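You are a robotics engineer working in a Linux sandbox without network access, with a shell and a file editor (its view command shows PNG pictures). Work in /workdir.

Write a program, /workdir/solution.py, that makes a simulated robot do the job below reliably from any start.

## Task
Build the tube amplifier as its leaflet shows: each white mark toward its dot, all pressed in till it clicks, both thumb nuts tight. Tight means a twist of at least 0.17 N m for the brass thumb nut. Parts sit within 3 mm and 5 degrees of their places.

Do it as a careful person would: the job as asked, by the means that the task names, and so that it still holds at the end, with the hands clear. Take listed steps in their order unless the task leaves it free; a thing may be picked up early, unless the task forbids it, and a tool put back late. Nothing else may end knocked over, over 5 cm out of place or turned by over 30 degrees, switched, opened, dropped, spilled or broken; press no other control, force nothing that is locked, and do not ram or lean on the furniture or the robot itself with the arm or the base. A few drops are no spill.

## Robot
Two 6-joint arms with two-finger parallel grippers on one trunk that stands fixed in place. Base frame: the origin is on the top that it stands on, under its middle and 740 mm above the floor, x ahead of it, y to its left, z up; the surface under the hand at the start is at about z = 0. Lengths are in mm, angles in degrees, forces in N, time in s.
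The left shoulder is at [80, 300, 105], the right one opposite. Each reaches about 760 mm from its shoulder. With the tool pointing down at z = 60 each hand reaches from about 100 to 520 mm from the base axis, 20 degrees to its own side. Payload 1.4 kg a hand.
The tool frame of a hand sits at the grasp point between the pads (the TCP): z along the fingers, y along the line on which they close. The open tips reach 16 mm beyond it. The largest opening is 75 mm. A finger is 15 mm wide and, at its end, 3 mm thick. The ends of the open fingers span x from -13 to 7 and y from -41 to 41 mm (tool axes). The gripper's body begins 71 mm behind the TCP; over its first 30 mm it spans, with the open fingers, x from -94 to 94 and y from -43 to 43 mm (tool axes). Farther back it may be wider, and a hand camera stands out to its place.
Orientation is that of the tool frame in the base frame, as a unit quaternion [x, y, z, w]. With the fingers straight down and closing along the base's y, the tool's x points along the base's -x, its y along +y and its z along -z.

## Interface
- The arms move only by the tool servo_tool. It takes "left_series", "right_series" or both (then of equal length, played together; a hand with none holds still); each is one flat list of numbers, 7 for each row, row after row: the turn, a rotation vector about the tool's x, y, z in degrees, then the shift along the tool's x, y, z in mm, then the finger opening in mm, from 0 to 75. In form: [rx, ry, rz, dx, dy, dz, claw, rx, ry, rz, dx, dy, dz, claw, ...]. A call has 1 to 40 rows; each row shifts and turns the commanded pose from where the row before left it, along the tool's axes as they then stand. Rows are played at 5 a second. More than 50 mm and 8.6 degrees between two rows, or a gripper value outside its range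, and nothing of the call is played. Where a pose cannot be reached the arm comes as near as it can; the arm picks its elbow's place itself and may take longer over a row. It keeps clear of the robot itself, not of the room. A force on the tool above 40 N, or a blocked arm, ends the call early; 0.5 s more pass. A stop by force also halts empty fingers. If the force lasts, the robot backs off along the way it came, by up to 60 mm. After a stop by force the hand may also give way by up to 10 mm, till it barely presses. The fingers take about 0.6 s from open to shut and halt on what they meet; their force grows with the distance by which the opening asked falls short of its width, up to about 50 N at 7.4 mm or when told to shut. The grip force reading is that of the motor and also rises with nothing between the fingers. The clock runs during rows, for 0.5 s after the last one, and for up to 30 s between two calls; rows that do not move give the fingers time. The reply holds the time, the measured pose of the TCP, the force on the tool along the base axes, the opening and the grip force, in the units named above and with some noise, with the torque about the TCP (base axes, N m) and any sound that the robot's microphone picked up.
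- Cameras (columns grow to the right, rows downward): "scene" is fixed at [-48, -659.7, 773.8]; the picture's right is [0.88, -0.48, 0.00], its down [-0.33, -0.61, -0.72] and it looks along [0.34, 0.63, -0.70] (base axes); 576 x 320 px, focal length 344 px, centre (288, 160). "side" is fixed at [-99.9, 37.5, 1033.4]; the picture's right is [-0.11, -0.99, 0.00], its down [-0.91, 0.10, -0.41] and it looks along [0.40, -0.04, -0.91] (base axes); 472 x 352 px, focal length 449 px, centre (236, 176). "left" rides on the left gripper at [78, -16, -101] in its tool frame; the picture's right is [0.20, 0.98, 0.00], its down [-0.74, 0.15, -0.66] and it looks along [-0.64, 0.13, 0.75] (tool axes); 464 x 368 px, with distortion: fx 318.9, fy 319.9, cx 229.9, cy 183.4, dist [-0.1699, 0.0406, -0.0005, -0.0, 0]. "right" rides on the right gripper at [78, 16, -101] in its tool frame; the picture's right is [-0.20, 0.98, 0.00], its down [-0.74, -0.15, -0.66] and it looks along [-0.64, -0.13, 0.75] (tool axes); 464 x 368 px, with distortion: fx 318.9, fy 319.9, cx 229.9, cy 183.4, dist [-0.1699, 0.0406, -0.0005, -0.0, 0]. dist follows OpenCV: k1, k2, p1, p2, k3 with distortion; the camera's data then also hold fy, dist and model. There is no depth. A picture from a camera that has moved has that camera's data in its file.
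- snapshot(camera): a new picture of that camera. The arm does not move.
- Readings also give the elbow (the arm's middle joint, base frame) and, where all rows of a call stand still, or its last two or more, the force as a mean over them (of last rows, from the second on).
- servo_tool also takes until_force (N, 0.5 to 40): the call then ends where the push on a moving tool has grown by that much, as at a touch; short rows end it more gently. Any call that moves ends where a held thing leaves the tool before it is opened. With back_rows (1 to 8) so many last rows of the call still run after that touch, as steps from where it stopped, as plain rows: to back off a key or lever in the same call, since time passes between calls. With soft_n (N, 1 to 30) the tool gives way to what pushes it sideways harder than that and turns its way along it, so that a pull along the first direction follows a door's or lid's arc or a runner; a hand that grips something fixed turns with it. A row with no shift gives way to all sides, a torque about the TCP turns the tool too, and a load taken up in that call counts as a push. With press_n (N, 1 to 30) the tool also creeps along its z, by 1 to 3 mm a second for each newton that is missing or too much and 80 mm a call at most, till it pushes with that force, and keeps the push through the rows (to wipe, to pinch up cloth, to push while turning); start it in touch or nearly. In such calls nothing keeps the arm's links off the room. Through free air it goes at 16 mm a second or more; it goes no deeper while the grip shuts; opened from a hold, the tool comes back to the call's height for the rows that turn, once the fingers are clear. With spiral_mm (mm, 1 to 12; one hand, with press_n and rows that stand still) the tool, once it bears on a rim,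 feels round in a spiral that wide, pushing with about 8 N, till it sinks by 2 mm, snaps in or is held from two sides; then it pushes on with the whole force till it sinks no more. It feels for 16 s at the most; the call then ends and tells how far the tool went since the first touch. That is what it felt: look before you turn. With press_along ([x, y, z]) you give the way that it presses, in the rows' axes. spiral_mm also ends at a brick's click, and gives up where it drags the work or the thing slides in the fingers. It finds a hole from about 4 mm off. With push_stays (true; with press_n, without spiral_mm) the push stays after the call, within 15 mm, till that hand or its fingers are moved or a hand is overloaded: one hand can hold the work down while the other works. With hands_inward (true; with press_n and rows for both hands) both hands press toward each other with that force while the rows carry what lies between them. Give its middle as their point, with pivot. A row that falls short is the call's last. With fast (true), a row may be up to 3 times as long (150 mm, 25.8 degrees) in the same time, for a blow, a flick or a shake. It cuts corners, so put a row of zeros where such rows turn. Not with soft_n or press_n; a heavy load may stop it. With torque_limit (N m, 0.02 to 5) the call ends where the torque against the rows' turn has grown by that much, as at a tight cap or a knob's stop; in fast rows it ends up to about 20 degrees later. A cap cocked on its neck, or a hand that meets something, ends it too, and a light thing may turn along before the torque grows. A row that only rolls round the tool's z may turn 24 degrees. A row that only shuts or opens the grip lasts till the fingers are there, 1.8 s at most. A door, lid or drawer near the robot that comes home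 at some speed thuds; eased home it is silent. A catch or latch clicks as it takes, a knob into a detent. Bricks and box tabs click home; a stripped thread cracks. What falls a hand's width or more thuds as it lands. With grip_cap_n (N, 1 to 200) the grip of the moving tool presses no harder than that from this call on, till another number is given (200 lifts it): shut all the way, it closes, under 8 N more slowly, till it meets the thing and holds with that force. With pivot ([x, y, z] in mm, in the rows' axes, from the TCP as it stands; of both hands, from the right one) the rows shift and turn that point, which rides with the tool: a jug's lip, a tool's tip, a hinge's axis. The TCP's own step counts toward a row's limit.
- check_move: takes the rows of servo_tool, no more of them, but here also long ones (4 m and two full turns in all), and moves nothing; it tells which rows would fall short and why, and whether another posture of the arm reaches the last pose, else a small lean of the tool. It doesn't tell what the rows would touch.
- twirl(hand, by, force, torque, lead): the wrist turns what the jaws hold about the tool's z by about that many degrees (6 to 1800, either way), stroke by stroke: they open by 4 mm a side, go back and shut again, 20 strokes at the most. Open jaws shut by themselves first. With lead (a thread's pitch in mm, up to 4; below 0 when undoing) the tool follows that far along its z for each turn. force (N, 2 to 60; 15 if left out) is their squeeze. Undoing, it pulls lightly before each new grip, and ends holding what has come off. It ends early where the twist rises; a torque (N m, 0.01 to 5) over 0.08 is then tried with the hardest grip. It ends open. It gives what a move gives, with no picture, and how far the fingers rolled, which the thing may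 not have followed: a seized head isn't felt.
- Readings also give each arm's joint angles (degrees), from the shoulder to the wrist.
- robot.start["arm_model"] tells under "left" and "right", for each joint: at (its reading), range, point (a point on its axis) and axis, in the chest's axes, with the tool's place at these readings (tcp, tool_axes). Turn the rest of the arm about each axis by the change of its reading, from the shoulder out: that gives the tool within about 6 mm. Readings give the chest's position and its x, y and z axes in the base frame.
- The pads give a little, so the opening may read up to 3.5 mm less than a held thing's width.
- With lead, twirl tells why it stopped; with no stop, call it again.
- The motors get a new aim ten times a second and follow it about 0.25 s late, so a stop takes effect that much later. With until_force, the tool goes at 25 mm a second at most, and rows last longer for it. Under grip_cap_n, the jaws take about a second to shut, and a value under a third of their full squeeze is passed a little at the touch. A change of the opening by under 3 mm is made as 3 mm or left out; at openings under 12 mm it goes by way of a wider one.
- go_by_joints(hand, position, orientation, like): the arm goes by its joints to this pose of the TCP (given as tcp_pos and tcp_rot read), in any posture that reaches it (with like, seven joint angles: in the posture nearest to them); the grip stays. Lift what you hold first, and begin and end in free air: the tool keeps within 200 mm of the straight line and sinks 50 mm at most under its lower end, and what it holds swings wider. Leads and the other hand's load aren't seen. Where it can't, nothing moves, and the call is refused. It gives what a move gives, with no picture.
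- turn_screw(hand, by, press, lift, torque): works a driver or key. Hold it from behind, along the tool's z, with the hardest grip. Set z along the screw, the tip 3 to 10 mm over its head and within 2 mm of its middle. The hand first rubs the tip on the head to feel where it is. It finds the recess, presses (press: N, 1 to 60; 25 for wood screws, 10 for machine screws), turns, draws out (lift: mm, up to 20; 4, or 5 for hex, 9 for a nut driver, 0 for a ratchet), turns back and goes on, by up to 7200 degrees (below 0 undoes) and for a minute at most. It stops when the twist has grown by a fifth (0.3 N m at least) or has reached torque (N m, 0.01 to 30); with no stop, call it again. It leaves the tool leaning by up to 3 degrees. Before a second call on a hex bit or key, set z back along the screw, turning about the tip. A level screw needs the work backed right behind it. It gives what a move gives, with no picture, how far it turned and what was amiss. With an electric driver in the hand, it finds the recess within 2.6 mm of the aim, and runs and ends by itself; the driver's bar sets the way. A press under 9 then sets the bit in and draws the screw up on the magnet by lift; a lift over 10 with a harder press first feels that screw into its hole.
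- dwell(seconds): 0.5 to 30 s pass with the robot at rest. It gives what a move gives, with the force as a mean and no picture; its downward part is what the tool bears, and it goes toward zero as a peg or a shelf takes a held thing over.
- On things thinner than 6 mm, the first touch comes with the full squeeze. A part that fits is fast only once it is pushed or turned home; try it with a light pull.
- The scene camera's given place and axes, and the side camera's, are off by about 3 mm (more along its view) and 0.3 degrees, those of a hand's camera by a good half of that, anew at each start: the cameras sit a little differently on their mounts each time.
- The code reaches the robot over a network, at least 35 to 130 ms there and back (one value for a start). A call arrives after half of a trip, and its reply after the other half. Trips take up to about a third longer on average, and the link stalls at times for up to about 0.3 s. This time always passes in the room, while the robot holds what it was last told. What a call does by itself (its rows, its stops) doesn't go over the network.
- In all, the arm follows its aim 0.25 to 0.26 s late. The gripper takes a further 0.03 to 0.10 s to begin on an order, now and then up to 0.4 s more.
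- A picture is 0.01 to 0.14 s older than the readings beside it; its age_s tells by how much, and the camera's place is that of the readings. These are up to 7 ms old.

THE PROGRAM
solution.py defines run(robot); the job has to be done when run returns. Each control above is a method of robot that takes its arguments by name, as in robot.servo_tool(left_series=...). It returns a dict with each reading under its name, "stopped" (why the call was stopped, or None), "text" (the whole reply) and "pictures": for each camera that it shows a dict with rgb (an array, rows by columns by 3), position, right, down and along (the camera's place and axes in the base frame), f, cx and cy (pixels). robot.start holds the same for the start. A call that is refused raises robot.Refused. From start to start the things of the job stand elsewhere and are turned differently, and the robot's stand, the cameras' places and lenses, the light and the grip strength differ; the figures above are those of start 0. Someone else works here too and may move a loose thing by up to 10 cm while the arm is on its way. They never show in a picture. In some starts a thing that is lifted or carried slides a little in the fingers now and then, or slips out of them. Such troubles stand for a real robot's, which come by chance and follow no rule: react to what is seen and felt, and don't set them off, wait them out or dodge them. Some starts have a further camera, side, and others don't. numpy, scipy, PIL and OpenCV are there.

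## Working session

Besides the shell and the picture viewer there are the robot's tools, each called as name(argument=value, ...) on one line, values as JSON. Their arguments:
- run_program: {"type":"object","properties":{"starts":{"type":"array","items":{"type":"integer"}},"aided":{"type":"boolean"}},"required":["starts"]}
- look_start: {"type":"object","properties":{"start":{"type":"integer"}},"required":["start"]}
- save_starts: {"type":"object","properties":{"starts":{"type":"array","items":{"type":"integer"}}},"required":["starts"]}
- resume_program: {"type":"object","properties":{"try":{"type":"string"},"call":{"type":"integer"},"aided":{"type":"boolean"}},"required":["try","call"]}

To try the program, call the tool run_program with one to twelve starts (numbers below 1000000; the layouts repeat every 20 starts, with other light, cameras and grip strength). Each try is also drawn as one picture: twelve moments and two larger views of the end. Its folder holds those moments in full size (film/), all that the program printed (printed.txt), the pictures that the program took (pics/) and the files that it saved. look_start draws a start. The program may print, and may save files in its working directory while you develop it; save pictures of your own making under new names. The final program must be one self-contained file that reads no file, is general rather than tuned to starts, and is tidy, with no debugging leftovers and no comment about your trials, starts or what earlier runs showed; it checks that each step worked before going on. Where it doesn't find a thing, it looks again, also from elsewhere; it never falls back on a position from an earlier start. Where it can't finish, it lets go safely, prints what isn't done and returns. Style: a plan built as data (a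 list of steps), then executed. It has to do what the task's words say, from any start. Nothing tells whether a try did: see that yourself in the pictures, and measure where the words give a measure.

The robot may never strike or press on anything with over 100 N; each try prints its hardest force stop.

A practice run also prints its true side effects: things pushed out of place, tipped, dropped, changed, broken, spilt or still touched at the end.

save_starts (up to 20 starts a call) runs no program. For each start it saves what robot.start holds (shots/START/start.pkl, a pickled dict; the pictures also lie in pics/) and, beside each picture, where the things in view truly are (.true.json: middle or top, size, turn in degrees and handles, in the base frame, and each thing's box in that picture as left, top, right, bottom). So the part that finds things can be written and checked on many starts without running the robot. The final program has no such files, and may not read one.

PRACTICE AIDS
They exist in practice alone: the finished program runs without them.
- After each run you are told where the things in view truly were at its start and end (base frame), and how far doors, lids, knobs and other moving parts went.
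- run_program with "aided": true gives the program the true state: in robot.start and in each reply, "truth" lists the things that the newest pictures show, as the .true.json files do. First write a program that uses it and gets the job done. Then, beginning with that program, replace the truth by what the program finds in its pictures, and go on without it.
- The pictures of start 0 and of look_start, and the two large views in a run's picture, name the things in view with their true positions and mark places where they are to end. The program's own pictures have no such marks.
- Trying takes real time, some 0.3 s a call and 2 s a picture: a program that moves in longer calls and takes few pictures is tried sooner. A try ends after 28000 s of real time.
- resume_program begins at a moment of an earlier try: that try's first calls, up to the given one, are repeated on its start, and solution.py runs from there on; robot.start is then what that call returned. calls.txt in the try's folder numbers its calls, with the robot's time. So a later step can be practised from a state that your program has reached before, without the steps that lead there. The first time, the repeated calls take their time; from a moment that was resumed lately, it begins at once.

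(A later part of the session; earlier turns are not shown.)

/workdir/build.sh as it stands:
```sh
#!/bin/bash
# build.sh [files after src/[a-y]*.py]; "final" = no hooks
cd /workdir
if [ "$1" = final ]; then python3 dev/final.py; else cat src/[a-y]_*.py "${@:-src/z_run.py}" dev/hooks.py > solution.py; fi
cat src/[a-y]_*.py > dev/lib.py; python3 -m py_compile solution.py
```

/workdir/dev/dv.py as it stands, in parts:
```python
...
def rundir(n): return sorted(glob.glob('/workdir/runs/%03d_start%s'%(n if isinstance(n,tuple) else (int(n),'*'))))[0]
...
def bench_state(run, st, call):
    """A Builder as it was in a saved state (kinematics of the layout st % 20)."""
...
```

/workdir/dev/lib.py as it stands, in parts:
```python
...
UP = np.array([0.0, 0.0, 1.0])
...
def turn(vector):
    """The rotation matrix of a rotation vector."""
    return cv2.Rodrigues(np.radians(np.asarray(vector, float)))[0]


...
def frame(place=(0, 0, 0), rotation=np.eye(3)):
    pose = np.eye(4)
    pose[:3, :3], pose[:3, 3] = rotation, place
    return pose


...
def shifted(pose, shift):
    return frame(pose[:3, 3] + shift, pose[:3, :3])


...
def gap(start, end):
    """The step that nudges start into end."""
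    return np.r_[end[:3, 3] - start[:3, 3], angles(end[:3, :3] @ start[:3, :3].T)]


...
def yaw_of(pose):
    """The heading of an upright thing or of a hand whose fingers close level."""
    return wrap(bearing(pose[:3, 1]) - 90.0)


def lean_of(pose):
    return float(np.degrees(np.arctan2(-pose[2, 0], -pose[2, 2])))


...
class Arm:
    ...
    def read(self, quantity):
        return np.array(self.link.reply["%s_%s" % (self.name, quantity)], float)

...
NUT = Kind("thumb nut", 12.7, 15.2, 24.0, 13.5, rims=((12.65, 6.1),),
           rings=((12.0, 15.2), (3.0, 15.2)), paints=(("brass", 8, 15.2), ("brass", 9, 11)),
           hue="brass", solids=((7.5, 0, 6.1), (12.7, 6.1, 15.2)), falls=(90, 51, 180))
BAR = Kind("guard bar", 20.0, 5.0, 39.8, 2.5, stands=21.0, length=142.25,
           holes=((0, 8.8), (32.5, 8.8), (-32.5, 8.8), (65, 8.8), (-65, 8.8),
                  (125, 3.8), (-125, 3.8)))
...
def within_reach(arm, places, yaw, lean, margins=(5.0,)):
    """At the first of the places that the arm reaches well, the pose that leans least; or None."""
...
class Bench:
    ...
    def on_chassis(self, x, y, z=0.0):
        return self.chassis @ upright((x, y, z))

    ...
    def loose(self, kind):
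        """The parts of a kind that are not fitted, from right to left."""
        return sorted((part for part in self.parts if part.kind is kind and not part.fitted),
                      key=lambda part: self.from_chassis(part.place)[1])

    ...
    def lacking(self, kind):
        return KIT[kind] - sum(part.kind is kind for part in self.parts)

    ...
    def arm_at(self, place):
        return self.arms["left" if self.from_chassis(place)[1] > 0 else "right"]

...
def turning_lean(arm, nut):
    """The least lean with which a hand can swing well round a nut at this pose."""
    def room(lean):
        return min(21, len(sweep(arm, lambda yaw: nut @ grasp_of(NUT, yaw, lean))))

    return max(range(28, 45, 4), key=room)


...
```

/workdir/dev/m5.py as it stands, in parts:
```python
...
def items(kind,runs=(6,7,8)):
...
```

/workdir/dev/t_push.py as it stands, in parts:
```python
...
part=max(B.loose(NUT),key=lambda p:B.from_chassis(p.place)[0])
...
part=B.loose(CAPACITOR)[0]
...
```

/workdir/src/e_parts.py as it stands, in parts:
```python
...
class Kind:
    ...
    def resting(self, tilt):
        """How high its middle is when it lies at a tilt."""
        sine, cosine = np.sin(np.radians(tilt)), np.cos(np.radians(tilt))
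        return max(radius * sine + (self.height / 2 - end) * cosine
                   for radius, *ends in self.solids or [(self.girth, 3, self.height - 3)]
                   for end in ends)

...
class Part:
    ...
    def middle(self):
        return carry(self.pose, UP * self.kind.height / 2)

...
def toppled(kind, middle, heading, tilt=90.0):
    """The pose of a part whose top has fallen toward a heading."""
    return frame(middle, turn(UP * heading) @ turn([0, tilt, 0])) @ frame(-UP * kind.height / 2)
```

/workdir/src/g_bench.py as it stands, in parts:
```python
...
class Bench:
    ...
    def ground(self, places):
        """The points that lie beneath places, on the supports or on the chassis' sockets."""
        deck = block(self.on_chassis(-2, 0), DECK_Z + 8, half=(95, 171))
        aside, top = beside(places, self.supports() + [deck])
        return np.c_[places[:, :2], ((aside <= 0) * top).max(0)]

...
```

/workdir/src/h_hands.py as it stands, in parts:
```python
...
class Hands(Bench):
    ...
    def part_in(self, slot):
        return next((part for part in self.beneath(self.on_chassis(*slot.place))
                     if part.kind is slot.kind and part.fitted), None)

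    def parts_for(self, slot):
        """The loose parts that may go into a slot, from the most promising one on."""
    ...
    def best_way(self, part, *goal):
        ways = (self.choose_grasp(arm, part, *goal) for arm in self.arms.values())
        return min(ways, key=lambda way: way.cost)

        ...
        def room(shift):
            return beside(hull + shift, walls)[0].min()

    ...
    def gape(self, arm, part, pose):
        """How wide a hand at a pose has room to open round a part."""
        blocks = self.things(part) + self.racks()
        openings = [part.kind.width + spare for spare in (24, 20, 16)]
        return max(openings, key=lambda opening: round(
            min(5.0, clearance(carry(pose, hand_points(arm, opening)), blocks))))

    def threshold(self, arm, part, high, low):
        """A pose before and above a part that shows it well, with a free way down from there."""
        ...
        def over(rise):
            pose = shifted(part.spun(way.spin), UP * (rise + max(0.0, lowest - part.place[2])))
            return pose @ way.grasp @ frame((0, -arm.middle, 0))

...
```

```bash
cd /workdir; sed -n 400,720p src/h_hands.py
```

```text
            parts = self.parts_for(slot)
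            if slot.kind.marked and not parts[0].turned:
                self.find_mark(parts[0])
            ready = [part for part in parts
                     if not slot.kind.marked or part.turned and abs(self.askew(part.pose)) < 40]
            for part in ready:
                way = self.best_way(part, *goal)
                if way.arm:
                    self.pick(way)
                    return way
            self.restage(parts[0], *goal)
        raise Trouble("no %s can be made ready" % slot.kind.name)

    def sight_part(self, view, part, reach):
        """Brings a loose part's pose up to date, if it shows within reach of its place."""
        pillars = self.pillars(part)
        if part.lying:
            seen = fit_fallen(view, part.kind, part.pose, pillars, 0.7)
            say('  seen', view.n, round(seen.merit, 2))
            if seen.merit > 0.4:
                middle = view.at_height(view.pixels(seen.middle), part.middle[2])
                heading = (part if part.overturned else seen).heading
                part.pose = toppled(part.kind, middle, heading, tilt_of(part.pose))
            return seen.merit > 0.4
        found = (search(view, part.kind, part.place, reach, pillars, 4)
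                 or search(view, part.kind.plain, part.place, min(6, reach), pillars, 4)
                 or self.leaning_in(view, part.kind, part.place, reach, pillars))
        for seen in found[:1]:
            spin = 0.0 if seen.turned else yaw_of(part.pose) - yaw_of(seen.pose)
            part.pose = upright(seen.place, yaw_of(seen.pose) + spin)
            part.turned |= seen.turned
            say('  seen', view.n, round(seen.merit, 2))
        return bool(found)

    def check_neighbours(self, view, part):
        """Makes sure that the loose parts that show round this one are where they were."""
        for other in self.standing(part):
            pillars = self.pillars(other)
            if (not other.fitted and not other.lying and other.kind is not BAR
                    and np.linalg.norm(other.place - part.place) < 130
                    and share_in_view(view, other, pillars) >= 0.8
                    and not search(view, other.kind.plain, other.place, 6, pillars, 4)
                    and not self.leaning_in(view, other.kind, other.place, 6, pillars)):
                self.miss(other)
                raise Trouble("a %s is not where it was" % other.kind.name)

    def gape(self, arm, part, pose):
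        """How wide a hand at a pose has room to open round a part."""
        blocks = self.things(part) + self.racks()
        openings = [part.kind.width + spare for spare in (24, 20, 16)]
        return max(openings, key=lambda opening: round(
            min(5.0, clearance(carry(pose, hand_points(arm, opening)), blocks))))

    def threshold(self, arm, part, high, low):
        """A pose before and above a part that shows it well, with a free way down from there."""
        blocks, points = self.things(part), hand_points(arm, arm.claw)
        least = min(5.0, clearance(carry(low, points), blocks)) - 0.5
        for margin, back in itertools.product((5.0, 2.5), (30, 15, 0)):
            place = high[:3, 3] - turn(UP * yaw_of(high))[:, 0] * back
            pose = within_reach(arm, [place], yaw_of(high), lean_of(high), (margin,))
            if pose is not None and all(clearance(carry(step, points), blocks) > least
                                        for step in [pose, *between(pose, low, 6.0, 3.0)]):
                return pose
        return shifted(low, UP * 15)

    def pick(self, way):
        """Takes a part and lifts it clear."""
        arm, part = way.arm, way.part
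        kind, planned = part.kind, part.pose
        levels = [planned[2, 3]] if part.lying else kind.levels
        lowest = min(levels, key=lambda level: abs(level - planned[2, 3])) - 2.0

        def over(rise):
            pose = shifted(part.spun(way.spin), UP * (rise + max(0.0, lowest - part.place[2])))
            return pose @ way.grasp @ frame((0, -arm.middle, 0))

        say(kind.name, arm.name, round(way.cost, 1), 'yaw', round(yaw_of(part.pose @ way.grasp)), round(yaw_of(way.goal @ way.grasp)), 'lean', round(lean_of(way.grasp)), part.place)
        self.give_room(arm)
        self.attempted, arm.claw = over(0), self.gape(arm, part, over(0))
        self.travel(arm, self.threshold(arm, part, over(part.overhang + 25), over(20)))
        for rise, reach in ((20, 15), (0, 6)):
            view = arm.look()
            if not self.sight_part(view, part, reach):
                self.miss(part)
                raise Trouble("the %s is not where it was" % kind.name)
            if rise:
                self.check_neighbours(view, part)
            if abs(gap(planned, part.pose)[5]) > 15:
                raise Trouble("the %s is not turned as it was taken to be" % kind.name)
            arm.move(over(rise), step=10, rest=1)
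        arm.settle(over(0), 1.2, 3)
        say('  at', gap(planned, part.pose), gap(over(0), arm.pose))
        if np.linalg.norm(gap(arm.pose, over(0))[:3]) > 5:
            raise Trouble("the hand does not get to the %s" % kind.name)
        arm.fingers(0, 4)
        if not part.fills(arm.opening):
            raise Trouble("the fingers missed the %s" % kind.name)
        hold = squared_up(kind, inverse(arm.pose) @ part.spun(way.spin))
        arm.part = part
        arm.hold = arm.taken = shifted(hold, [0, arm.middle, 0])
        arm.nudge(UP * (kind.depth + 21), step=6)
        self.sight_held(arm, arm.look())
        arm.middle += 0.6 * (carry(arm.hold, UP * kind.grip)[1] - arm.middle)
        shortfall = part.place[2] + kind.depth + 8 - (arm.pose @ arm.hold)[2, 3]
        if shortfall > 0:
            arm.nudge(UP * shortfall, step=6)
        save_state(self, 'picked')

    def sight_held(self, arm, view):
        """Brings the pose of the part in the hand up to date."""
        part = arm.part
        kind = part.kind.fallen if part.kind.marked and not part.turned else part.model
        if not part.fills(arm.opening):
            raise Trouble("the %s is lost" % kind.name)
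        if part.tumbled:
            return
        seen = fit_held(view, kind, arm.taken)
        if seen.merit < 0.7:
            needed = seen.merit + 0.15
            for hold, doubt in slid_holds(view, kind, arm.taken):
                other = fit_held(view, kind, hold)
                if other.merit - doubt > needed:
                    seen, needed = other, other.merit - doubt
                    say('  SLID', gap(arm.taken, inverse(view.tool) @ other.pose))
                    arm.taken = inverse(view.tool) @ other.pose
        say('  held', view.n, round(seen.merit, 2), gap(arm.taken, inverse(view.tool) @ seen.pose))
        if seen.merit > 0.5:
            arm.hold = inverse(view.tool) @ seen.pose

    def lower(self, arm, home, weight=1.0, rim=np.inf):
        """Lets the held part down in small steps, keeping it over its home, till it bears.

        Well above the rim, a lag is more likely the joints' friction. The hand's aim is left
        by weight below where the hand ends.
        """
        asked = rise = gap(home, arm.pose @ arm.hold)[2]
        while rise - asked < (4.0 if rise < rim + 3 else 8.0) and asked > -1.0:
            miss = gap(arm.pose, shifted(home, UP * rise) @ inverse(arm.hold))
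            arm.nudge(0.6 * miss - [0, 0, 2.5, 0, 0, 0], step=2.0)
            asked, rise = asked - 2.5, gap(home, arm.pose @ arm.hold)[2]
            say('  down', round(asked, 1), gap(home, arm.pose @ arm.hold), arm.read('contact_force'))
        arm.nudge(UP * max(0.0, rise - asked - weight))
        return rise

    def let_go(self, arm, pose):
        """Leaves the held part at a pose and draws back."""
        part = arm.part
        arm.fingers(part.kind.width + 14, 3)
        part.pose, arm.part, arm.hold = pose, None, None
        self.draw_back(arm, part.overhang + 20)

    def set_down(self, arm, pose):
        """Puts the held part down on a free place, or in a hole of its rack."""
        def hand_at(rise):
            return shifted(pose, UP * rise) @ inverse(arm.hold)

        part, depth = arm.part, arm.part.kind.depth
        self.travel(arm, hand_at(depth + 20))
        self.sight_held(arm, arm.look())
        for x, y, _ in TRIES[1:]:
            arm.move(shifted(hand_at(depth + 6), (x, y, 0)), step=6)
            arm.settle(shifted(hand_at(depth + 6), (x, y, 0)), 1.2, 3)
            down = self.lower(arm, shifted(pose, (x, y, -5)), rim=5.0) < 10
            if down or not depth or tilt_of(pose) > 20:
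                return self.let_go(arm, pose)
        self.let_go(arm, pose)
        self.miss(part)
        raise Trouble("the %s has not come down in its place" % part.kind.name)


class Fitter(Hands):
    """Fits the parts that are plugged or pushed on."""

    def sight_chassis(self, view):
        """How the chassis appears displaced in this view; None where it does not show."""
        covered = [socket for socket in SOCKETS + COLLARS if self.beneath(self.on_chassis(*socket))]
        arm = self.arms[view.hand]
        held = [Part(arm.part.kind, view.tool @ arm.hold).pillar] if arm.part else []
        fit = track_chassis(view, self.chassis, 1.0, self.pillars() + held, covered)
        say('  chassis', view.n, fit and (fit.count, round(fit.support, 2), gap(self.chassis, fit.pose)))
        return fit and fit.pose @ inverse(self.chassis)

    def confirm_chassis(self, arm):
        """How the chassis appears displaced when it is seen from the front."""
        places = [self.on_chassis(-95, 30 * arm.side, z)[:3, 3] for z in (130, 150, 170)]
        poses = (within_reach(arm, [place], yaw_of(self.chassis), 10) for place in places)
        self.travel(arm, next((pose for pose in poses if pose is not None and clearance(
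            carry(pose, hand_and_load(arm)), self.blocks()) > 10), None))
        seen = self.sight_chassis(arm.look())
        say('NOTE confirmed chassis', seen is not None)
        if seen is None:
            self.doubted = True
            raise Trouble("the chassis is not where it was")
        return seen

    def insert(self, arm, slot, home):
        """Steers the held part into its slot, till it rests there. Tells where its home is."""
        def hand_at(rise):
            return shifted(target, UP * rise) @ inverse(arm.hold)

        def approach():
            high = hand_at(start + 22)
            self.travel(arm, high if arm.chain.reaches(high) else hand_at(start + 10))

        seen, target, start = None, home, slot.rim + slot.over
        approach()
        others = self.things(*self.beneath(home))
        for x, y, yaw in TRIES:
            for rise, within in ((start + 7, 2.5), (start + 4, 1.0)):
                view = arm.look()
                self.sight_held(arm, view)
                now = self.sight_chassis(view)
                if now is None and seen is None:
                    now = self.confirm_chassis(arm)
                    approach()
                seen = seen if now is None else now
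                target = nudged(seen @ home, np.array([x, y, 0, 0, 0, yaw]))
                points = carry(hand_at(0), hand_points(arm, slot.kind.width))
                if not arm.chain.reaches(hand_at(0), 0.5) or clearance(points, others) < -1:
                    raise Trouble("the %s does not sit right in the fingers" % slot.kind.name)
                arm.settle(hand_at(rise), within)
            self.lower(arm, target, rim=slot.rim)
            if self.press(arm, target, (6, 10)) < 8 or self.link.heard("snap"):
                return target
            start = slot.rim
            arm.move(hand_at(start + 6), step=5)
        raise Trouble("the %s does not go in" % slot)

    def press(self, arm, home, forces):
        """Presses straight down, ever harder till a click. Tells how far above home the part is."""
        rest, lever = arm.aim, home[:3, 3] - arm.pose[:3, 3]
        last, sunk, rise = 0, 0.0, gap(home, arm.pose @ arm.hold)[2]

        def push(pushes, pause=0):
            arm.play([arm.chain.loaded(rest, lever, -UP * newtons) for newtons in pushes], pause)

        for force in forces:
            if self.link.heard("snap") or rise < -9:
                break
            try:
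                push(np.arange((last if sunk < 5 else 0) + 2, force + 1, 2), 1)
            except Stopped as stop:
                say('  STOP', stop)
                return gap(home, arm.pose @ arm.hold)[2]
            sunk = rise - gap(home, arm.pose @ arm.hold)[2]
            rest, last, rise = shifted(rest, -UP * sunk), force, rise - sunk
            say('  press', force, gap(home, arm.pose @ arm.hold), arm.read('contact_force'), self.link.sounds)
        rest = shifted(rest, UP * 0.08 * last)
        push(np.linspace(last, 0, 5)[1:])
        return rise

    def sight_seat(self, arm, part):
        """How far above its home a fitted part shows; None where it does not."""
        view = arm.look()
        seen = self.sight_chassis(view)
        home = part.pose if seen is None else seen @ part.pose
        fits = (fit_part(view, part.kind, shifted(home, UP * rise), [1, 1, 2, 1, 1, 3],
                         self.pillars(part)) for rise in (0, 4, 8, 12))
        best = max(fits, key=lambda fit: fit.merit)
        say('  home', view.n, round(best.merit, 2), gap(home, best.pose))
        return gap(home, best.pose)[2] if best.merit > 0.5 else None

    def push_home(self, arm, part, forces):
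        """Presses on a fitted part's top with the finger tips, where no grip can slide."""
        top, opening = carry(part.pose, UP * part.kind.height), round(0.4 * part.kind.width)
        others, choices = self.things(part, *self.beneath(part.pose)), []
        for yaw, lean in itertools.product(range(-60, 61, 15), range(6, 46, 6)):
            pose = tool_pose(top, yaw_of(self.chassis) + yaw, lean)
            pose = pose @ frame(-TIP - (0, arm.middle, 0))
            cost = self.awkwardness(arm, pose, opening, 30, others) + (yaw / 40) ** 2
            if np.isfinite(cost):
                choices.append((cost + self.strain(arm, pose, top), len(choices), pose))
        if not choices:
            raise Trouble("no hand gets on top of the %s" % part.kind.name)
        pose = min(choices)[2]
        self.travel(arm, shifted(pose, UP * 30))
        seen = self.sight_chassis(arm.look())
        home, arm.hold = part.pose if seen is None else seen @ part.pose, inverse(pose) @ part.pose
        arm.fingers(opening)
        arm.settle(shifted(home, UP * 18) @ inverse(arm.hold))
        self.lower(arm, home)
        self.press(arm, home, forces)
        arm.hold = None
        self.draw_back(arm, 25)
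        arm.fingers(part.kind.width + 14)

    def plug_in(self, slot):
        """Presses a part into a slot; one that does not click comes off if another one may."""
        clear = slot.rim + slot.over + 12
        way = self.fetch(slot, clear)
        arm, part = way.arm, way.part
        swappable = (slot.mate is not None and slot not in part.misfits
                     and len(self.loose(slot.kind)) > 1)
        self.link.sounds.clear()
        self.press(arm, self.insert(arm, slot, way.goal), FORCES[:5] if swappable else FORCES)
        say('RESULT', slot, self.link.sounds, part.rank)
        if swappable and not self.link.heard("snap"):
            part.misfits += (slot,)
            arm.nudge(UP * (clear + 8), step=5)
            raise Trouble("this %s does not click there" % slot.kind.name)
        part.fitted = True
        self.let_go(arm, way.goal)

    def fit(self, slot):
        """Brings a part into its slot, and sees to it that it is all the way home."""
        if not self.part_in(slot):
            self.plug_in(slot)
        part = self.part_in(slot)
        arm = min(self.arms.values(), key=lambda arm: np.linalg.norm(arm.pose[:3, 3] - part.place))
        for _ in range(2):
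            if not self.link.heard("snap"):
                say('NOTE push home', slot)
                self.push_home(arm, part, (6, 10, *FORCES))
        if not self.link.heard("snap"):
            rise = self.sight_seat(arm, part)
            if rise is None or rise > 2.2:
                raise Trouble("the %s is not home" % slot)
            print("the %s is down in its seat, but no click was heard" % slot)
```

```bash
cd /workdir; cat src/j_nuts.py; sed -n 268,290p src/g_bench.py; awk 'length>100 && !/say\(/ {print FILENAME": "FNR}' src/*.py; cat dev/final.py
```

```text
# ---------------------------------------------------------------- the thumb nuts

# The twists in N m at which a stroke ends, and to which a nut is then wound: 0.17 and a margin.
SNUG, TIGHT = 0.26, 0.31


def sweep(arm, hand):
    """The longest run of yaws, clockwise, for which an arm reaches the pose hand(yaw)."""
    runs = itertools.groupby(range(150, -151, -5), lambda yaw: arm.chain.reaches(hand(yaw), 3.0))
    return max((list(run) for reached, run in runs if reached), key=len, default=[])


def stroke_of(arm, hand):
    """The yaws of a stroke that is long enough to turn a nut with."""
    yaws = sweep(arm, hand)
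    if len(yaws) < 8:
        raise Trouble("the %s hand has no room to turn the nut" % arm.name)
    return yaws


def turning_lean(arm, nut):
    """The least lean with which a hand can swing well round a nut at this pose."""
    def room(lean):
        return min(21, len(sweep(arm, lambda yaw: nut @ grasp_of(NUT, yaw, lean))))

    return max(range(28, 45, 4), key=room)


def swing(arm, hand, yaws, **options):
    """Swings the hand round the nut, keeping what its aim is off the first pose."""
    off = gap(arm.as_read(hand(yaws[0])), arm.aim)
    steps = np.linspace(yaws[0], yaws[-1], int(abs(yaws[0] - yaws[-1]) / 8.2) + 2)
    arm.play([nudged(arm.as_read(hand(yaw)), off) for yaw in steps[1:]], **options)


def wind(arm, hand, yaws, twist):
    """Turns the gripped nut slowly till it resists with this twist. Tells whether it did."""
    twists = [0.0]
    for yaw in np.arange(yaws[0], yaws[-1], -2.5):
        swing(arm, hand, [yaw, yaw - 2.5], rest=3)
        twists.append(arm.read("wrist_torque")[2])
        if np.mean(twists[-2:]) >= twist or len(twists) > 24 and max(twists) < 0.6 * twist:
            break
    say('  wound', round(twist, 2), np.array(twists) * 100)
    return np.mean(twists[-2:]) >= twist


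class Builder(Guard):
    """Screws the thumb nuts on, and gets out of trouble.

    The wrist can't stand over a post, so it swings round it.
    """

    def start_nut(self, arm, slot):
        """Sets the held nut on its stud and turns it, till a light pull finds it caught."""
        def hand(yaw, rise):
            spin = yaw - yaw_of(inverse(arm.hold))
            return post @ upright((x, y, BAR.height + rise), spin) @ inverse(arm.hold)

        post, x, y = self.on_chassis(*slot.place, POST_Z), 0, 0
        self.travel(arm, hand(stroke_of(arm, lambda yaw: hand(yaw, 16))[3], 25))
        for x, y, _ in TRIES:
            for rise in (16, 10):
                view = arm.look()
                self.sight_held(arm, view)
                end = sight_end(arm, view, post, [3, 3, 1, 0.3, 0.3, 0.5],
                                [Part(NUT, view.tool @ arm.hold).pillar])
                post = post if end is None else upright(end[:3, 3], yaw_of(post))
                yaws = stroke_of(arm, lambda yaw: hand(yaw, 16))
                arm.move(hand(yaws[0], rise), step=6)
                arm.settle(hand(yaws[0], rise), 1.0, 3)
            self.lower(arm, hand(yaws[0], 0) @ arm.hold, 5.0)
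            swing(arm, lambda yaw: hand(yaw, 6), yaws)
            if not arm.gives():
                arm.nudge(UP * -9, step=4)
                return
            arm.move(hand(yaws[-1], 16), step=4)
            swing(arm, lambda yaw: hand(yaw, 16), yaws[::-1])
        raise Trouble("the %s does not catch" % slot)

    def tighten(self, arm, nut, slot):
        """Turns a nut that has caught, stroke by stroke, till it is down and tight."""
        def hand(yaw):
            grasp = grasp_of(NUT, yaw, lean) @ frame((0, -arm.middle, 0))
            return upright(nut.place, yaw_of(self.chassis)) @ grasp

        lean = turning_lean(arm, upright(nut.place, yaw_of(self.chassis)))
        yaws, frictions, snug = stroke_of(arm, hand), [0.05], False
        if np.linalg.norm(gap(arm.pose, hand(yaws[0]))[:3]) > 22:
            arm.claw = NUT.width + 16
            self.travel(arm, shifted(hand(yaws[len(yaws) // 2]), UP * 22))
            self.sight_part(arm.look(), nut, 8)
        for count in range(int(4000 / (yaws[0] - yaws[-1])) + 10):
            arm.fingers(NUT.width + 16, 2)
            now = yaw_of(arm.pose) - yaw_of(self.chassis)
            back = np.linspace(now, yaws[0], int(abs(now - yaws[0]) / 7.5) + 2)
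            arm.move(*map(hand, back), swing=8.3, rest=1)
            if count % 3 == 0 or snug:
                self.sight_part(arm.look(), nut, 5)
                say('  nut', count, gap(self.on_chassis(*slot.place, slot.seat), nut.pose)[:3], nut_truth(nut.place))
            arm.settle(hand(yaws[0]), 2.0, 2)
            arm.fingers(0, 3)
            if abs(arm.opening - NUT.width) > 3:
                if not self.sight_part(arm.look(), nut, 8):
                    self.miss(nut)
                raise Trouble("the fingers missed the %s" % slot)
            if snug:
                if wind(arm, hand, yaws, TIGHT + max(0.0, np.median(frictions))):
                    return
                snug = False
                continue
            try:
                swing(arm, hand, yaws, torque_limit=SNUG)
                frictions.append(arm.read("wrist_torque")[2])
            except Stopped:
                snug = True
                say('  stop', count, yaws[0] - yaw_of(arm.pose) + yaw_of(self.chassis))
        raise Trouble("the %s does not get tight" % slot)

    def fit_nut(self, slot):
        """Screws a nut on, and looks whether it has come down on the bar."""
        home = self.on_chassis(*slot.place, slot.seat)
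        arm = self.arm_at(home[:3, 3])
        if not self.part_in(slot):
            nut = self.fetch(slot, 20, turning_lean(arm, shifted(home, UP * 16))).part
            self.start_nut(arm, slot)
            nut.pose, nut.fitted = upright((arm.pose @ arm.hold)[:3, 3]), True
            arm.part = arm.hold = None
            save_state(self, 'caught')
        nut = self.part_in(slot)
        self.tighten(arm, nut, slot)
        arm.fingers(NUT.width + 16, 2)
        self.draw_back(arm, 25)
        view, post = arm.look(), self.on_chassis(*slot.place, POST_Z)
        self.sight_part(view, nut, 5)
        end = sight_end(arm, view, post, [3, 3, 1, 0.3, 0.3, 0.5], [nut.pillar])
        say('RESULT', slot, gap(home, nut.pose)[:3], gap(post if end is None else end, nut.pose)[:3] - UP * 5, nut_truth(nut.place))
        if gap(post if end is None else end, nut.pose)[2] > BAR.height + 3.5:
            raise Trouble("the %s has not come down on the bar" % slot)

    def release(self, arm):
        """Puts a held part back where it was; one that has gone into a slot stays there."""
        part, pose = arm.part, arm.pose @ arm.hold
        for slot in self.slots:
            home = self.on_chassis(*slot.place, slot.seat)
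            miss = gap(home, pose)
            depth = slot.rim + slot.over + 10 - miss[2]
            if slot.kind is not part.kind or np.linalg.norm(miss[:2]) > 6 or depth < 0:
                continue
            if part.kind is NUT and miss[2] < slot.rim + 2 and not arm.gives():
                arm.nudge(UP * -9, step=4)
                home = arm.pose @ arm.hold
            elif part.kind is NUT or miss[2] > slot.rim - 4:
                self.draw_back(arm, depth)
                break
            part.fitted = True
            return self.let_go(arm, home)
        return self.set_down(arm, part.pose)

    def recover(self):
        """Empties the hands and takes them up into free air."""
        self.shunned += [self.attempted] + [arm.pose for arm in self.arms.values()]
        for arm in self.arms.values():
            part = arm.part
            if part and not part.fills(arm.opening):
                pose, arm.part, arm.hold = arm.pose @ arm.hold, None, None
                if part in self.standing() and not part.fitted:
                    part.pose = pose
                    self.miss(part)
        for arm in self.arms.values():
            if not arm.part and clearance(carry(arm.pose, hand_and_load(arm)), self.blocks()) < 15:
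                arm.fingers(arm.claw or arm.opening + 12)
                self.draw_back(arm, 35)
        holding = [arm for arm in self.arms.values() if arm.part]
        if holding and holding[0].part.kind is BAR and holding[0].part.fitted:
            self.leave_bar(holding)
        elif holding and holding[0].part.kind is BAR:
            self.put_bar_back(holding[0].part, holding)
        elif holding:
            self.release(holding[0])

    def look_again(self):
        """Brings up to date what has turned out not to be where it was."""
        if self.doubted:
            self.follow_chassis()
            self.doubted = False
        self.gather()

    def withdraw(self):
        for arm in self.arms.values():
            self.park(arm)



        A squat part looks much the same when it is upside down, so it gets a close look.
        """
        found = [replace(part, merit=part.merit - 0.1 * (level != kind.stands))
                 for level in (kind.levels if anyhow else [kind.stands])
                 for part in self.standing_in(views, kind, level, near, 4 if anyhow else 7)]
        if anyhow and kind is not BAR:
            found += [replace(part, merit=part.merit - 0.35)
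                      for part in self.lying_in(views, kind, near)]
        found = sorted(apart(found), key=lambda part: (
            self.deceives(part), -part.merit - 0.35 * part.lying))
        say('  stock', kind.name, [(part.middle.round().tolist(), round(tilt_of(part.pose)), round(float(part.merit), 2)) for part in found[:4]])
        for part in found[:self.lacking(kind) + 3]:
            if self.lacking(kind) and part.merit > (-0.34 if part.lying else 0.2):
                doubtful = part.lying or anyhow and kind.solids
                self.parts += filter(None, [self.look_closely(part) if doubtful else part])

    def survey(self, rounds=3):
        """Looks over the bench, from one side after the other, while any part is lacking."""
        for _ in range(rounds):
            if not any(map(self.lacking, KINDS)):
                break
            aside, again, views = next(self.asides), bool(self.parts), []
src/h_hands.py: 307
src/h_hands.py: 310
import glob,re
out=[]
for f in sorted(glob.glob('/workdir/src/[a-z]_*.py')):
    for l in open(f):
        t=l.strip()
        if t.startswith(('say(','save_state(')) or t.endswith('# dev'): continue
        out.append(l.replace('except Stopped as stop:','except Stopped:'))
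open('/workdir/solution.py','w').write(''.join(out).rstrip('\n')+'\n')
```

```bash
cd /workdir; ./p <<'E'
sub('h_hands','''            shifts = {heading: shift for heading, shift in shifts.items() if all(
                room(share * shift) > min(room(0.0), 5.0) - 2 for share in np.arange(0, count, 0.2))}
''','''            shifts = {heading: shift for heading, shift in shifts.items()
                      if all(room(share * shift) > least for share in np.arange(0, count, 0.2))}
''')
sub('h_hands','''        for count in range(1, 5):
            shifts''','''        least = min(room(0.0), 5.0) - 2
        for count in range(1, 5):
            shifts''')
sub('h_hands','''                middle = self.ground(part.middle[None] + count * shifts[heading])[0]
                there = Part(kind, toppled(kind, middle + UP * kind.resting(tilt), part.heading, tilt))
''','''                middle = self.ground(part.middle[None] + count * shifts[heading])[0]
                middle += UP * kind.resting(tilt)
                there = Part(kind, toppled(kind, middle, part.heading, tilt))
''')
E
./build.sh; cat dev/t_push.py; diff <(cat dev/src_run056/*.py) <(cat src/*.py) | grep -c '^[<>]'; diff dev/src_run056/e_search.py src/e_search.py;  diff dev/src_run056/e_parts.py src/e_parts.py; diff dev/src_run056/g_bench.py src/g_bench.py
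```

```text
B=bench_state(55,273,717)
part=max(B.loose(NUT),key=lambda p:B.from_chassis(p.place)[0])
def show(tag,part):
    t=time.time(); w=any(B.takes(part)); m=None if w else B.make_room(part,B.blockers(part)); t2=time.time()
    P=[]; o=None if w else next((o for o in (B.way_out(part,s) for s in itertools.islice(B.pushes(part),8)) if o.arm),None)
    print(part.kind.name,tag,'take',bool(w),'room',m and m.part.kind.name,'pushes',len(P),o and (o.arm.name,round(o.cost,1),'dir',round(bearing(o.goal[:3,3]-part.place)),'tip',carry(part.pose@o.grasp,TIP)-part.middle,'yaw',round(B.askew(part.pose@o.grasp)),'lean',round(lean_of(part.pose@o.grasp))),round(t2-t,1),round(time.time()-t2,1),flush=True)
def put(part,dx,dy,hd,tl):
    c=B.ground(B.on_chassis(dx,dy)[None,:3,3])[0]+UP*part.kind.resting(tl)
    part.pose=toppled(part.kind,c,yaw_of(B.chassis)+hd,tl); show((dx,dy,hd,tl),part)
for a in ((-54,-208,25,90),(-52,-208,0,90),(-57,-190,90,90),(-57,-208,0,180),(-57,-208,200,51),(-107,50,0,90),(-110,-120,90,90),(-108,-140,180,90)): put(part,*a)
B=bench_state(55,273,134)
part=B.loose(CAPACITOR)[0]
for a in ((39,-273,125,90),(-62,-260,90,90),(113,-340,90,90),(-120,-300,45,90),(25,-199,0,90),(-115,-60,90,90)): put(part,*a)
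225
133a134,143
> def search_leaning(view, kind, hole, pillars):
>     """The part that shows leaning in a wide hole, stood up where it is to be held; as a list."""
>     pivot = UP * kind.depth / 2
>     poses = (frame(hole + pivot, turn(UP * heading) @ turn([0, 15, 0])) @ frame(-pivot)
>              for heading in range(0, 360, 20))
>     fits = (fit_part(view, kind, pose, [2, 2, 1, 2, 2, 6], pillars) for pose in poses)
>     return apart(replace(fit, pose=upright(carry(fit.pose, UP * kind.grip) - UP * kind.grip))
>                  for fit in fits if fit.merit > 0.62)
> 
> 
255a256,257
>         if self.tumbled:
>             return block(frame(self.middle), self.top, kind.radius)
11a12,15
> # The spans, in the chassis' frame, of where a part may get to.
> BENCH = ((-330, 175), (-540, 540))
> # The leaflets' shelf and their slope as steps: how far behind the chassis' middle, and how high.
> SHELF = [(137, 101), (160, 120), (175, 150), (190, 500)]
21,22c25,26
<         # The parts as they were first seen, and those that have since gone astray.
<         self.layout, self.missed = [], []
---
>         # The parts as they were first seen, those to be looked for, and all that were ever missed.
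>         self.layout, self.missed, self.misses = [], [], []
48,49c52,53
<     def things(self, *ignored):
<         """The robot, the chassis, the stand behind it and the parts, as obstacles."""
---
>     def things(self, *ignored, shelf=SHELF):
>         """The robot, the chassis, the shelf behind it and the parts, as obstacles."""
55c59
<                   block(spot(400, 0), 500, half=(210, 2000))]
---
>                   *(block(spot(x + 200, 0), top, half=(200, 2000)) for x, top in shelf)]
209c213,214
<         (aside, top), ground = beside(middle, self.things(part)), self.ground(middle)[0, 2]
---
>         aside, top = beside(middle, self.things(part, shelf=()))
>         ground, place = self.ground(middle)[0, 2], self.from_chassis(part.middle)
211c216,217
<         return (not sunk and underside < ground + 32
---
>         return (all(low < at < high for at, (low, high) in zip(place, BENCH))
>                 and not sunk and underside < ground + 32
213a220,225
>     def leaning_in(self, view, kind, centre, reach, pillars):
>         """The parts of a kind that show leaning in the rack's holes near a centre."""
>         holes = [part.place for part in self.layout if part.kind is kind and kind.sunk]
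>         return [part for hole in holes if np.linalg.norm(hole - centre) < reach + 6
>                 for part in search_leaning(view, kind, hole, pillars)]
> 
219,220c231,234
<             reach = 240 if near is None else 130
<             found = search(view, kind, np.r_[centre[:2], level], reach, self.pillars())
---
>             where = (kind, np.r_[centre[:2], level], 240 if near is None else 130, self.pillars())
>             found = search(view, *where)
>             if level == kind.stands:
>                 found = apart(found + self.leaning_in(view, *where))
229c243
<         places = carry(self.chassis, grid((-330, 175), (-540, 540), (0, 0), spacing=2.5))
---
>         places = carry(self.chassis, grid(*BENCH, (0, 0), spacing=2.5))
263c277,278
<         found = sorted(apart(found), key=lambda part: -part.merit - 0.35 * part.lying)
---
>         found = sorted(apart(found), key=lambda part: (
>             self.deceives(part), -part.merit - 0.35 * part.lying))
292a308,313
>         self.misses.append(part)
> 
>     def deceives(self, part):
>         """Whether such a part has been missed at this place more than once."""
>         return sum(other.kind is part.kind and np.linalg.norm(other.middle - part.middle) < 12
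>                    for other in self.misses) > 1
299c320
<                 if self.lacking(part.kind):
---
>                 if self.lacking(part.kind) and not self.deceives(part):
```

```bash
cd /workdir; diff dev/src_run056/h_hands.py src/h_hands.py | grep -A12 -B2 'self.travel(arm, within\|arm.claw =' | head -70; grep -n "def bench_state" -A22 dev/dv.py; ls runs | grep ^052; ls runs/052_start252/state | sort -n | head -50 | tr '\n' ' '
```

```text
>         say('NOTE push', part.kind.name, arm.name, round(way.cost, 1), part.middle, start[:3, 3], end[:3, 3], round(yaw_of(start)), round(lean_of(start)))
>         self.give_room(arm)
>         self.attempted, arm.claw = start, 0.0
>         self.travel(arm, shifted(start, UP * 30))
>         arm.settle(shifted(start, UP * 12), 1.2, 3)
>         for pose in [start, *between(start, end, 12.0, 6.0)]:
>             arm.nudge(gap(arm.pose, pose) * [1, 1, 0.8, 0.6, 0.6, 0.6], step=3)
>             say('  pushed', gap(pose, arm.pose), arm.read('contact_force'))
>             if np.linalg.norm(gap(arm.pose, pose)[:3]) > 9:
>                 raise Trouble("the fallen %s does not give way" % part.kind.name)
>         part.pose = way.goal
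>         self.draw_back(arm, 35)
>         return True
285c360
<         """Takes a close look at a fallen part, and stands it up or lays it ready for that."""
--
<         self.travel(arm, over(35) if before is None else before)
---
>         self.attempted, arm.claw = over(0), self.gape(arm, part, over(0))
>         self.travel(arm, self.threshold(arm, part, over(part.overhang + 25), over(20)))
124:def bench_state(run, st, call):
125-    """A Builder as it was in a saved state (kinematics of the layout st % 20)."""
126-    import re
127-    S=pickle.load(open(rundir((run,st))+'/state/%d.pkl'%call,'rb'))
128-    env=dict(vars(lib)); exec(open('/workdir/src/z_run.py').read(),env)
129-    B=Builder(FakeRobot(st%20),[p.slot for p in env['PLAN'] if p.slot]); vars(B).update(S['bench'])
130-    mk=lambda p: Part(**{k:v for k,v in dict(p,kind=KN[p['kind']]).items() if k in Part.__dataclass_fields__ and k!='misfits'})
131-    B.parts=[mk(p) for p in S['parts']]; B.layout=[mk(p) for p in S['racked']]
132-    for h,a in B.arms.items():
133-        d=S['arms'][h]; vars(a).update(d['more']); a.aim,a.claw,a.lens,a.hold,a.chain.errors=d['aim'],d['claw'],d['lens'],d['hold'],d['errors']
134-    return B
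135-def pv(run,n):
136-    """a view from a final build's picture, as read"""
137-    import json
138-    from PIL import Image
139-    f=glob.glob(f'/workdir/runs/{run}/pics/{n:03d}_*.json'); f=[x for x in f if 'true' not in x][0]
140-    d=json.load(open(f)); d['rgb']=np.array(Image.open(f[:-5]+'.png').convert('RGB'))
141-    v=View(d); v.hand=f.split('_')[-1][:-5]; v.opening=75.; v.n=n
142-    s=1 if v.hand=='left' else -1
143-    R=np.array([[0.2*s,0.98,0],[-0.74,0.15*s,-0.66],[-0.64,0.13*s,0.75]]).T
144-    v.mount=frame((78,-16*s,-101),Rotation.from_matrix(R).as_matrix()); return v
052_start252
052_start253
052_start254
052_start255
052_start256
052_start257
052_start258
052_start259
052_start260
052_start261
052_start262
052_start263
0.pkl 32.pkl 57.pkl 67.pkl 73.pkl 95.pkl 106.pkl 130.pkl 143.pkl 167.pkl 177.pkl 196.pkl 207.pkl 230.pkl 242.pkl 261.pkl 271.pkl 297.pkl 307.pkl 334.pkl 343.pkl 366.pkl 375.pkl 415.pkl 426.pkl 452.pkl 463.pkl 504.pkl 514.pkl 552.pkl 562.pkl 605.pkl 615.pkl 658.pkl 667.pkl 692.pkl 703.pkl 727.pkl 743.pkl 772.pkl 782.pkl 800.pkl 895.pkl 904.pkl 927.pkl 945.pkl 1086.pkl 
```

```bash
cd /workdir; grep -n "def pick" -A22 dev/src_run056/h_hands.py | sed -n 10,22p; cat > dev/t_nom.py <<'E'
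import glob,re
for st in STS:
    txt=open(rundir((52,st))+'/out.txt').read()
    for call,name in re.findall(r'\[(\d+)\] == state (fit the .*)',txt):
        B=bench_state(52,st,int(call))
        env=dict(vars(lib)); exec(open('/workdir/src/z_run.py').read(),env)
        slot=[p.slot for p in env['PLAN'] if p.name==name][0]
        if slot.kind is BAR or B.part_in(slot) or not B.loose(slot.kind) or B.lacking(slot.kind): continue
        part=B.parts_for(slot)[0]
        home=B.on_chassis(*slot.place,slot.seat)
        goal=(home,slot.rim+slot.over+12,6) if slot.kind is not NUT else (home,20,turning_lean(B.arm_at(home[:3,3]),shifted(home,UP*16)))
        way=B.best_way(part,*goal)
        if not way.arm: print(st,name,'no way'); continue
        arm=way.arm; over=lambda r: shifted(part.pose,UP*r)@way.grasp@frame((0,-arm.middle,0))
        arm.claw=B.gape(arm,part,over(0)); high=over(part.overhang+25)
        th=B.threshold(arm,part,high,over(20))
        old=within_reach(arm,[high[:3,3]-turn(UP*yaw_of(high))[:,0]*30],yaw_of(high),lean_of(high))
        d=None if old is None else np.abs(gap(old,th)).max()
        if arm.claw!=part.kind.width+24 or d is None or d>0.1: print(st,name,arm.name,round(way.cost,1),'spare',arm.claw-part.kind.width,'old',old is not None and gap(high,old).round(),'new',gap(high,th).round(),flush=True)
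E
(echo "STS=[252,254,256]"; cat dev/t_nom.py) | timeout 400 ./p > /tmp/n1.txt 2>&1 &
(echo "STS=[253,257,263]"; cat dev/t_nom.py) | timeout 400 ./p > /tmp/n2.txt 2>&1; wait; cat /tmp/n1.txt /tmp/n2.txt
```

```text
375-            return pose @ way.grasp @ frame((0, -arm.middle, 0))
376-
377-        say(kind.name, arm.name, round(way.cost, 1), 'yaw', round(yaw_of(part.pose @ way.grasp)), round(yaw_of(way.goal @ way.grasp)), 'lean', round(lean_of(way.grasp)), part.place)
378-        self.give_room(arm)
379-        arm.claw, high = min(arm.OPEN, kind.width + 24), over(part.overhang + 25)
380-        places = [high[:3, 3] - turn(UP * yaw_of(high))[:, 0] * back for back in (30, 15, 0)]
381-        before = within_reach(arm, places, yaw_of(high), lean_of(high), (5.0, 2.5))
382-        self.attempted = over(0)
383-        self.travel(arm, over(35) if before is None else before)
384-        for rise, reach in ((20, 15), (0, 6)):
385-            view = arm.look()
386-            if not self.sight_part(view, part, reach):
387-                self.miss(part)
252 fit the right transformer right 8.6 spare 20.0 old [-28. -12.   0.   0.   0.   0.] new [-28. -12.   0.   0.   0.   0.]
252 fit the right knob right 28.7 spare 24.0 old False new [ 0.  0.  0. -0.  0.  0.]
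252 fit the left thumb nut no way
254 fit the right transformer right 9.4 spare 20.0 old [-28. -11.   0.   0.   0.   0.] new [-28. -11.   0.   0.   0.   0.]
254 fit the right knob right 28.9 spare 24.0 old False new [-13.   7.   0.  -0.   0.   0.]
254 fit the left knob left 28.7 spare 24.0 old False new [-15.   3.   0.  -0.   0.   0.]
254 fit the right thumb nut right 26.7 spare 24.0 old False new [-15.   3.   0.  -0.   0.  -0.]
254 fit the left thumb nut no way
256 fit the right transformer right 12.4 spare 16.0 old [-28. -11.   0.   0.   0.  -0.] new [-28. -11.   0.   0.   0.  -0.]
256 fit the middle shield right 6.8 spare 24.0 old False new [-14.   5.   0.  -0.   0.   0.]
256 fit the right shield right 8.2 spare 24.0 old False new [-14.   5.   0.  -0.   0.   0.]
256 fit the right knob right 29.3 spare 24.0 old False new [-13.   7.   0.  -0.   0.  -0.]
256 fit the right thumb nut right 27.1 spare 24.0 old False new [-15.   3.   0.  -0.   0.  -0.]
256 fit the right thumb nut right 28.6 spare 24.0 old False new [0. 0. 0. 0. 0. 0.]
256 fit the left thumb nut no way
253 fit the right transformer right 9.6 spare 20.0 old [-28. -10.   0.   0.   0.   0.] new [-28. -10.   0.   0.   0.   0.]
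253 fit the right knob right 29.0 spare 24.0 old False new [-13.   8.   0.  -0.   0.  -0.]
253 fit the left knob left 28.2 spare 24.0 old False new [-15.   4.   0.  -0.   0.   0.]
253 fit the right thumb nut right 27.0 spare 24.0 old False new [ 0.  0.  0. -0.  0. -0.]
253 fit the left thumb nut no way
257 fit the right transformer right 8.0 spare 20.0 old [-28. -11.   0.   0.   0.  -0.] new [-28. -11.   0.   0.   0.  -0.]
257 fit the right knob right 29.1 spare 24.0 old False new [-13.   7.   0.  -0.   0.  -0.]
257 fit the left knob left 28.7 spare 24.0 old False new [-15.   3.   0.  -0.   0.   0.]
257 fit the right thumb nut right 27.9 spare 24.0 old False new [ 0.  0.  0. -0.  0.  0.]
257 fit the left thumb nut no way
263 fit the right knob right 29.5 spare 24.0 old False new [-13.   8.   0.  -0.   0.  -0.]
263 fit the left thumb nut no way
```

```bash
cd /workdir; ./build.sh final; awk 'length>100' solution.py; grep -n "say(\|save_state\|on_trouble\|resumed\|truth" solution.py; python3 -m pyflakes solution.py 2>&1 | head; wc -l solution.py; cp solution.py dev/final_1825.py; rm -rf dev/src_run058; cp -r src dev/src_run058; tail -32 solution.py
```

```text
208:        """Whether the joints allow the pose, as read and in truth, and the hand clears its arm."""
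python3.13: No module named pyflakes
2869 solution.py
    fitting(Builder.fit_bar, BAR, (0, 0), POST_Z, STUD_Z - POST_Z),
    *(fitting(Builder.fit_nut, NUT, POSTS[i], POST_Z + BAR.height, 7.0) for i in (1, 0)),
    Step("take the hands clear", Builder.withdraw),
]
ATTEMPTS = 12


def attempt(builder, step, troubled=False):
    """Takes a step, and again after trouble or a fit that broke down. Tells whether it worked."""
    for _ in range(ATTEMPTS):
        try:
            if troubled:
                builder.recover()
            if troubled and step.slot:
                builder.look_again()
            step.take(builder)
            return True
        except (Trouble, np.linalg.LinAlgError) as trouble:
            print("%s: %s" % (step.name, trouble))
            troubled = True
    return False


def run(robot):
    builder = Builder(robot, [step.slot for step in PLAN if step.slot])
    steps = list(PLAN)
    while steps and attempt(builder, steps[0]):
        steps.pop(0)
    if steps and attempt(builder, steps[-1], troubled=True):
        steps.pop()
    for step in steps:
        print("not done:", step.name)
```

```bash
cd /workdir; python3 - <<'E'
import ast,builtins,dis,types,importlib.util
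spec=importlib.util.spec_from_file_location('s','solution.py'); m=importlib.util.module_from_spec(spec); spec.loader.exec_module(m)
code=compile(open('solution.py').read(),'s','exec'); used=set(); attrs=set()
def walk(c):
    for i in dis.get_instructions(c):
        if i.opname=='LOAD_GLOBAL':
            used.add(i.argval)
            if not hasattr(m,i.argval) and not hasattr(builtins,i.argval): print('undefined',i.argval,c.co_name)
        if i.opname=='LOAD_NAME': used.add(i.argval)
        if i.opname in('LOAD_ATTR',): attrs.add(i.argval)
    for k in c.co_consts:
        if isinstance(k,types.CodeType): walk(k)
walk(code)
print('unused globals',[n for n in vars(m) if n not in used and not n.startswith('__')])
for n,c in vars(m).items():
    if isinstance(c,type) and c.__module__=='s': print(n,[a for a in vars(c) if not a.startswith('__') and a not in attrs])
E
```

```text
unused globals ['run']
Trouble []
Stopped []
Chain []
Link []
Arm []
View []
Fit []
Kind []
Part []
Bench []
Slot []
Way []
Hands []
Fitter []
Guard []
Builder []
Step []
```

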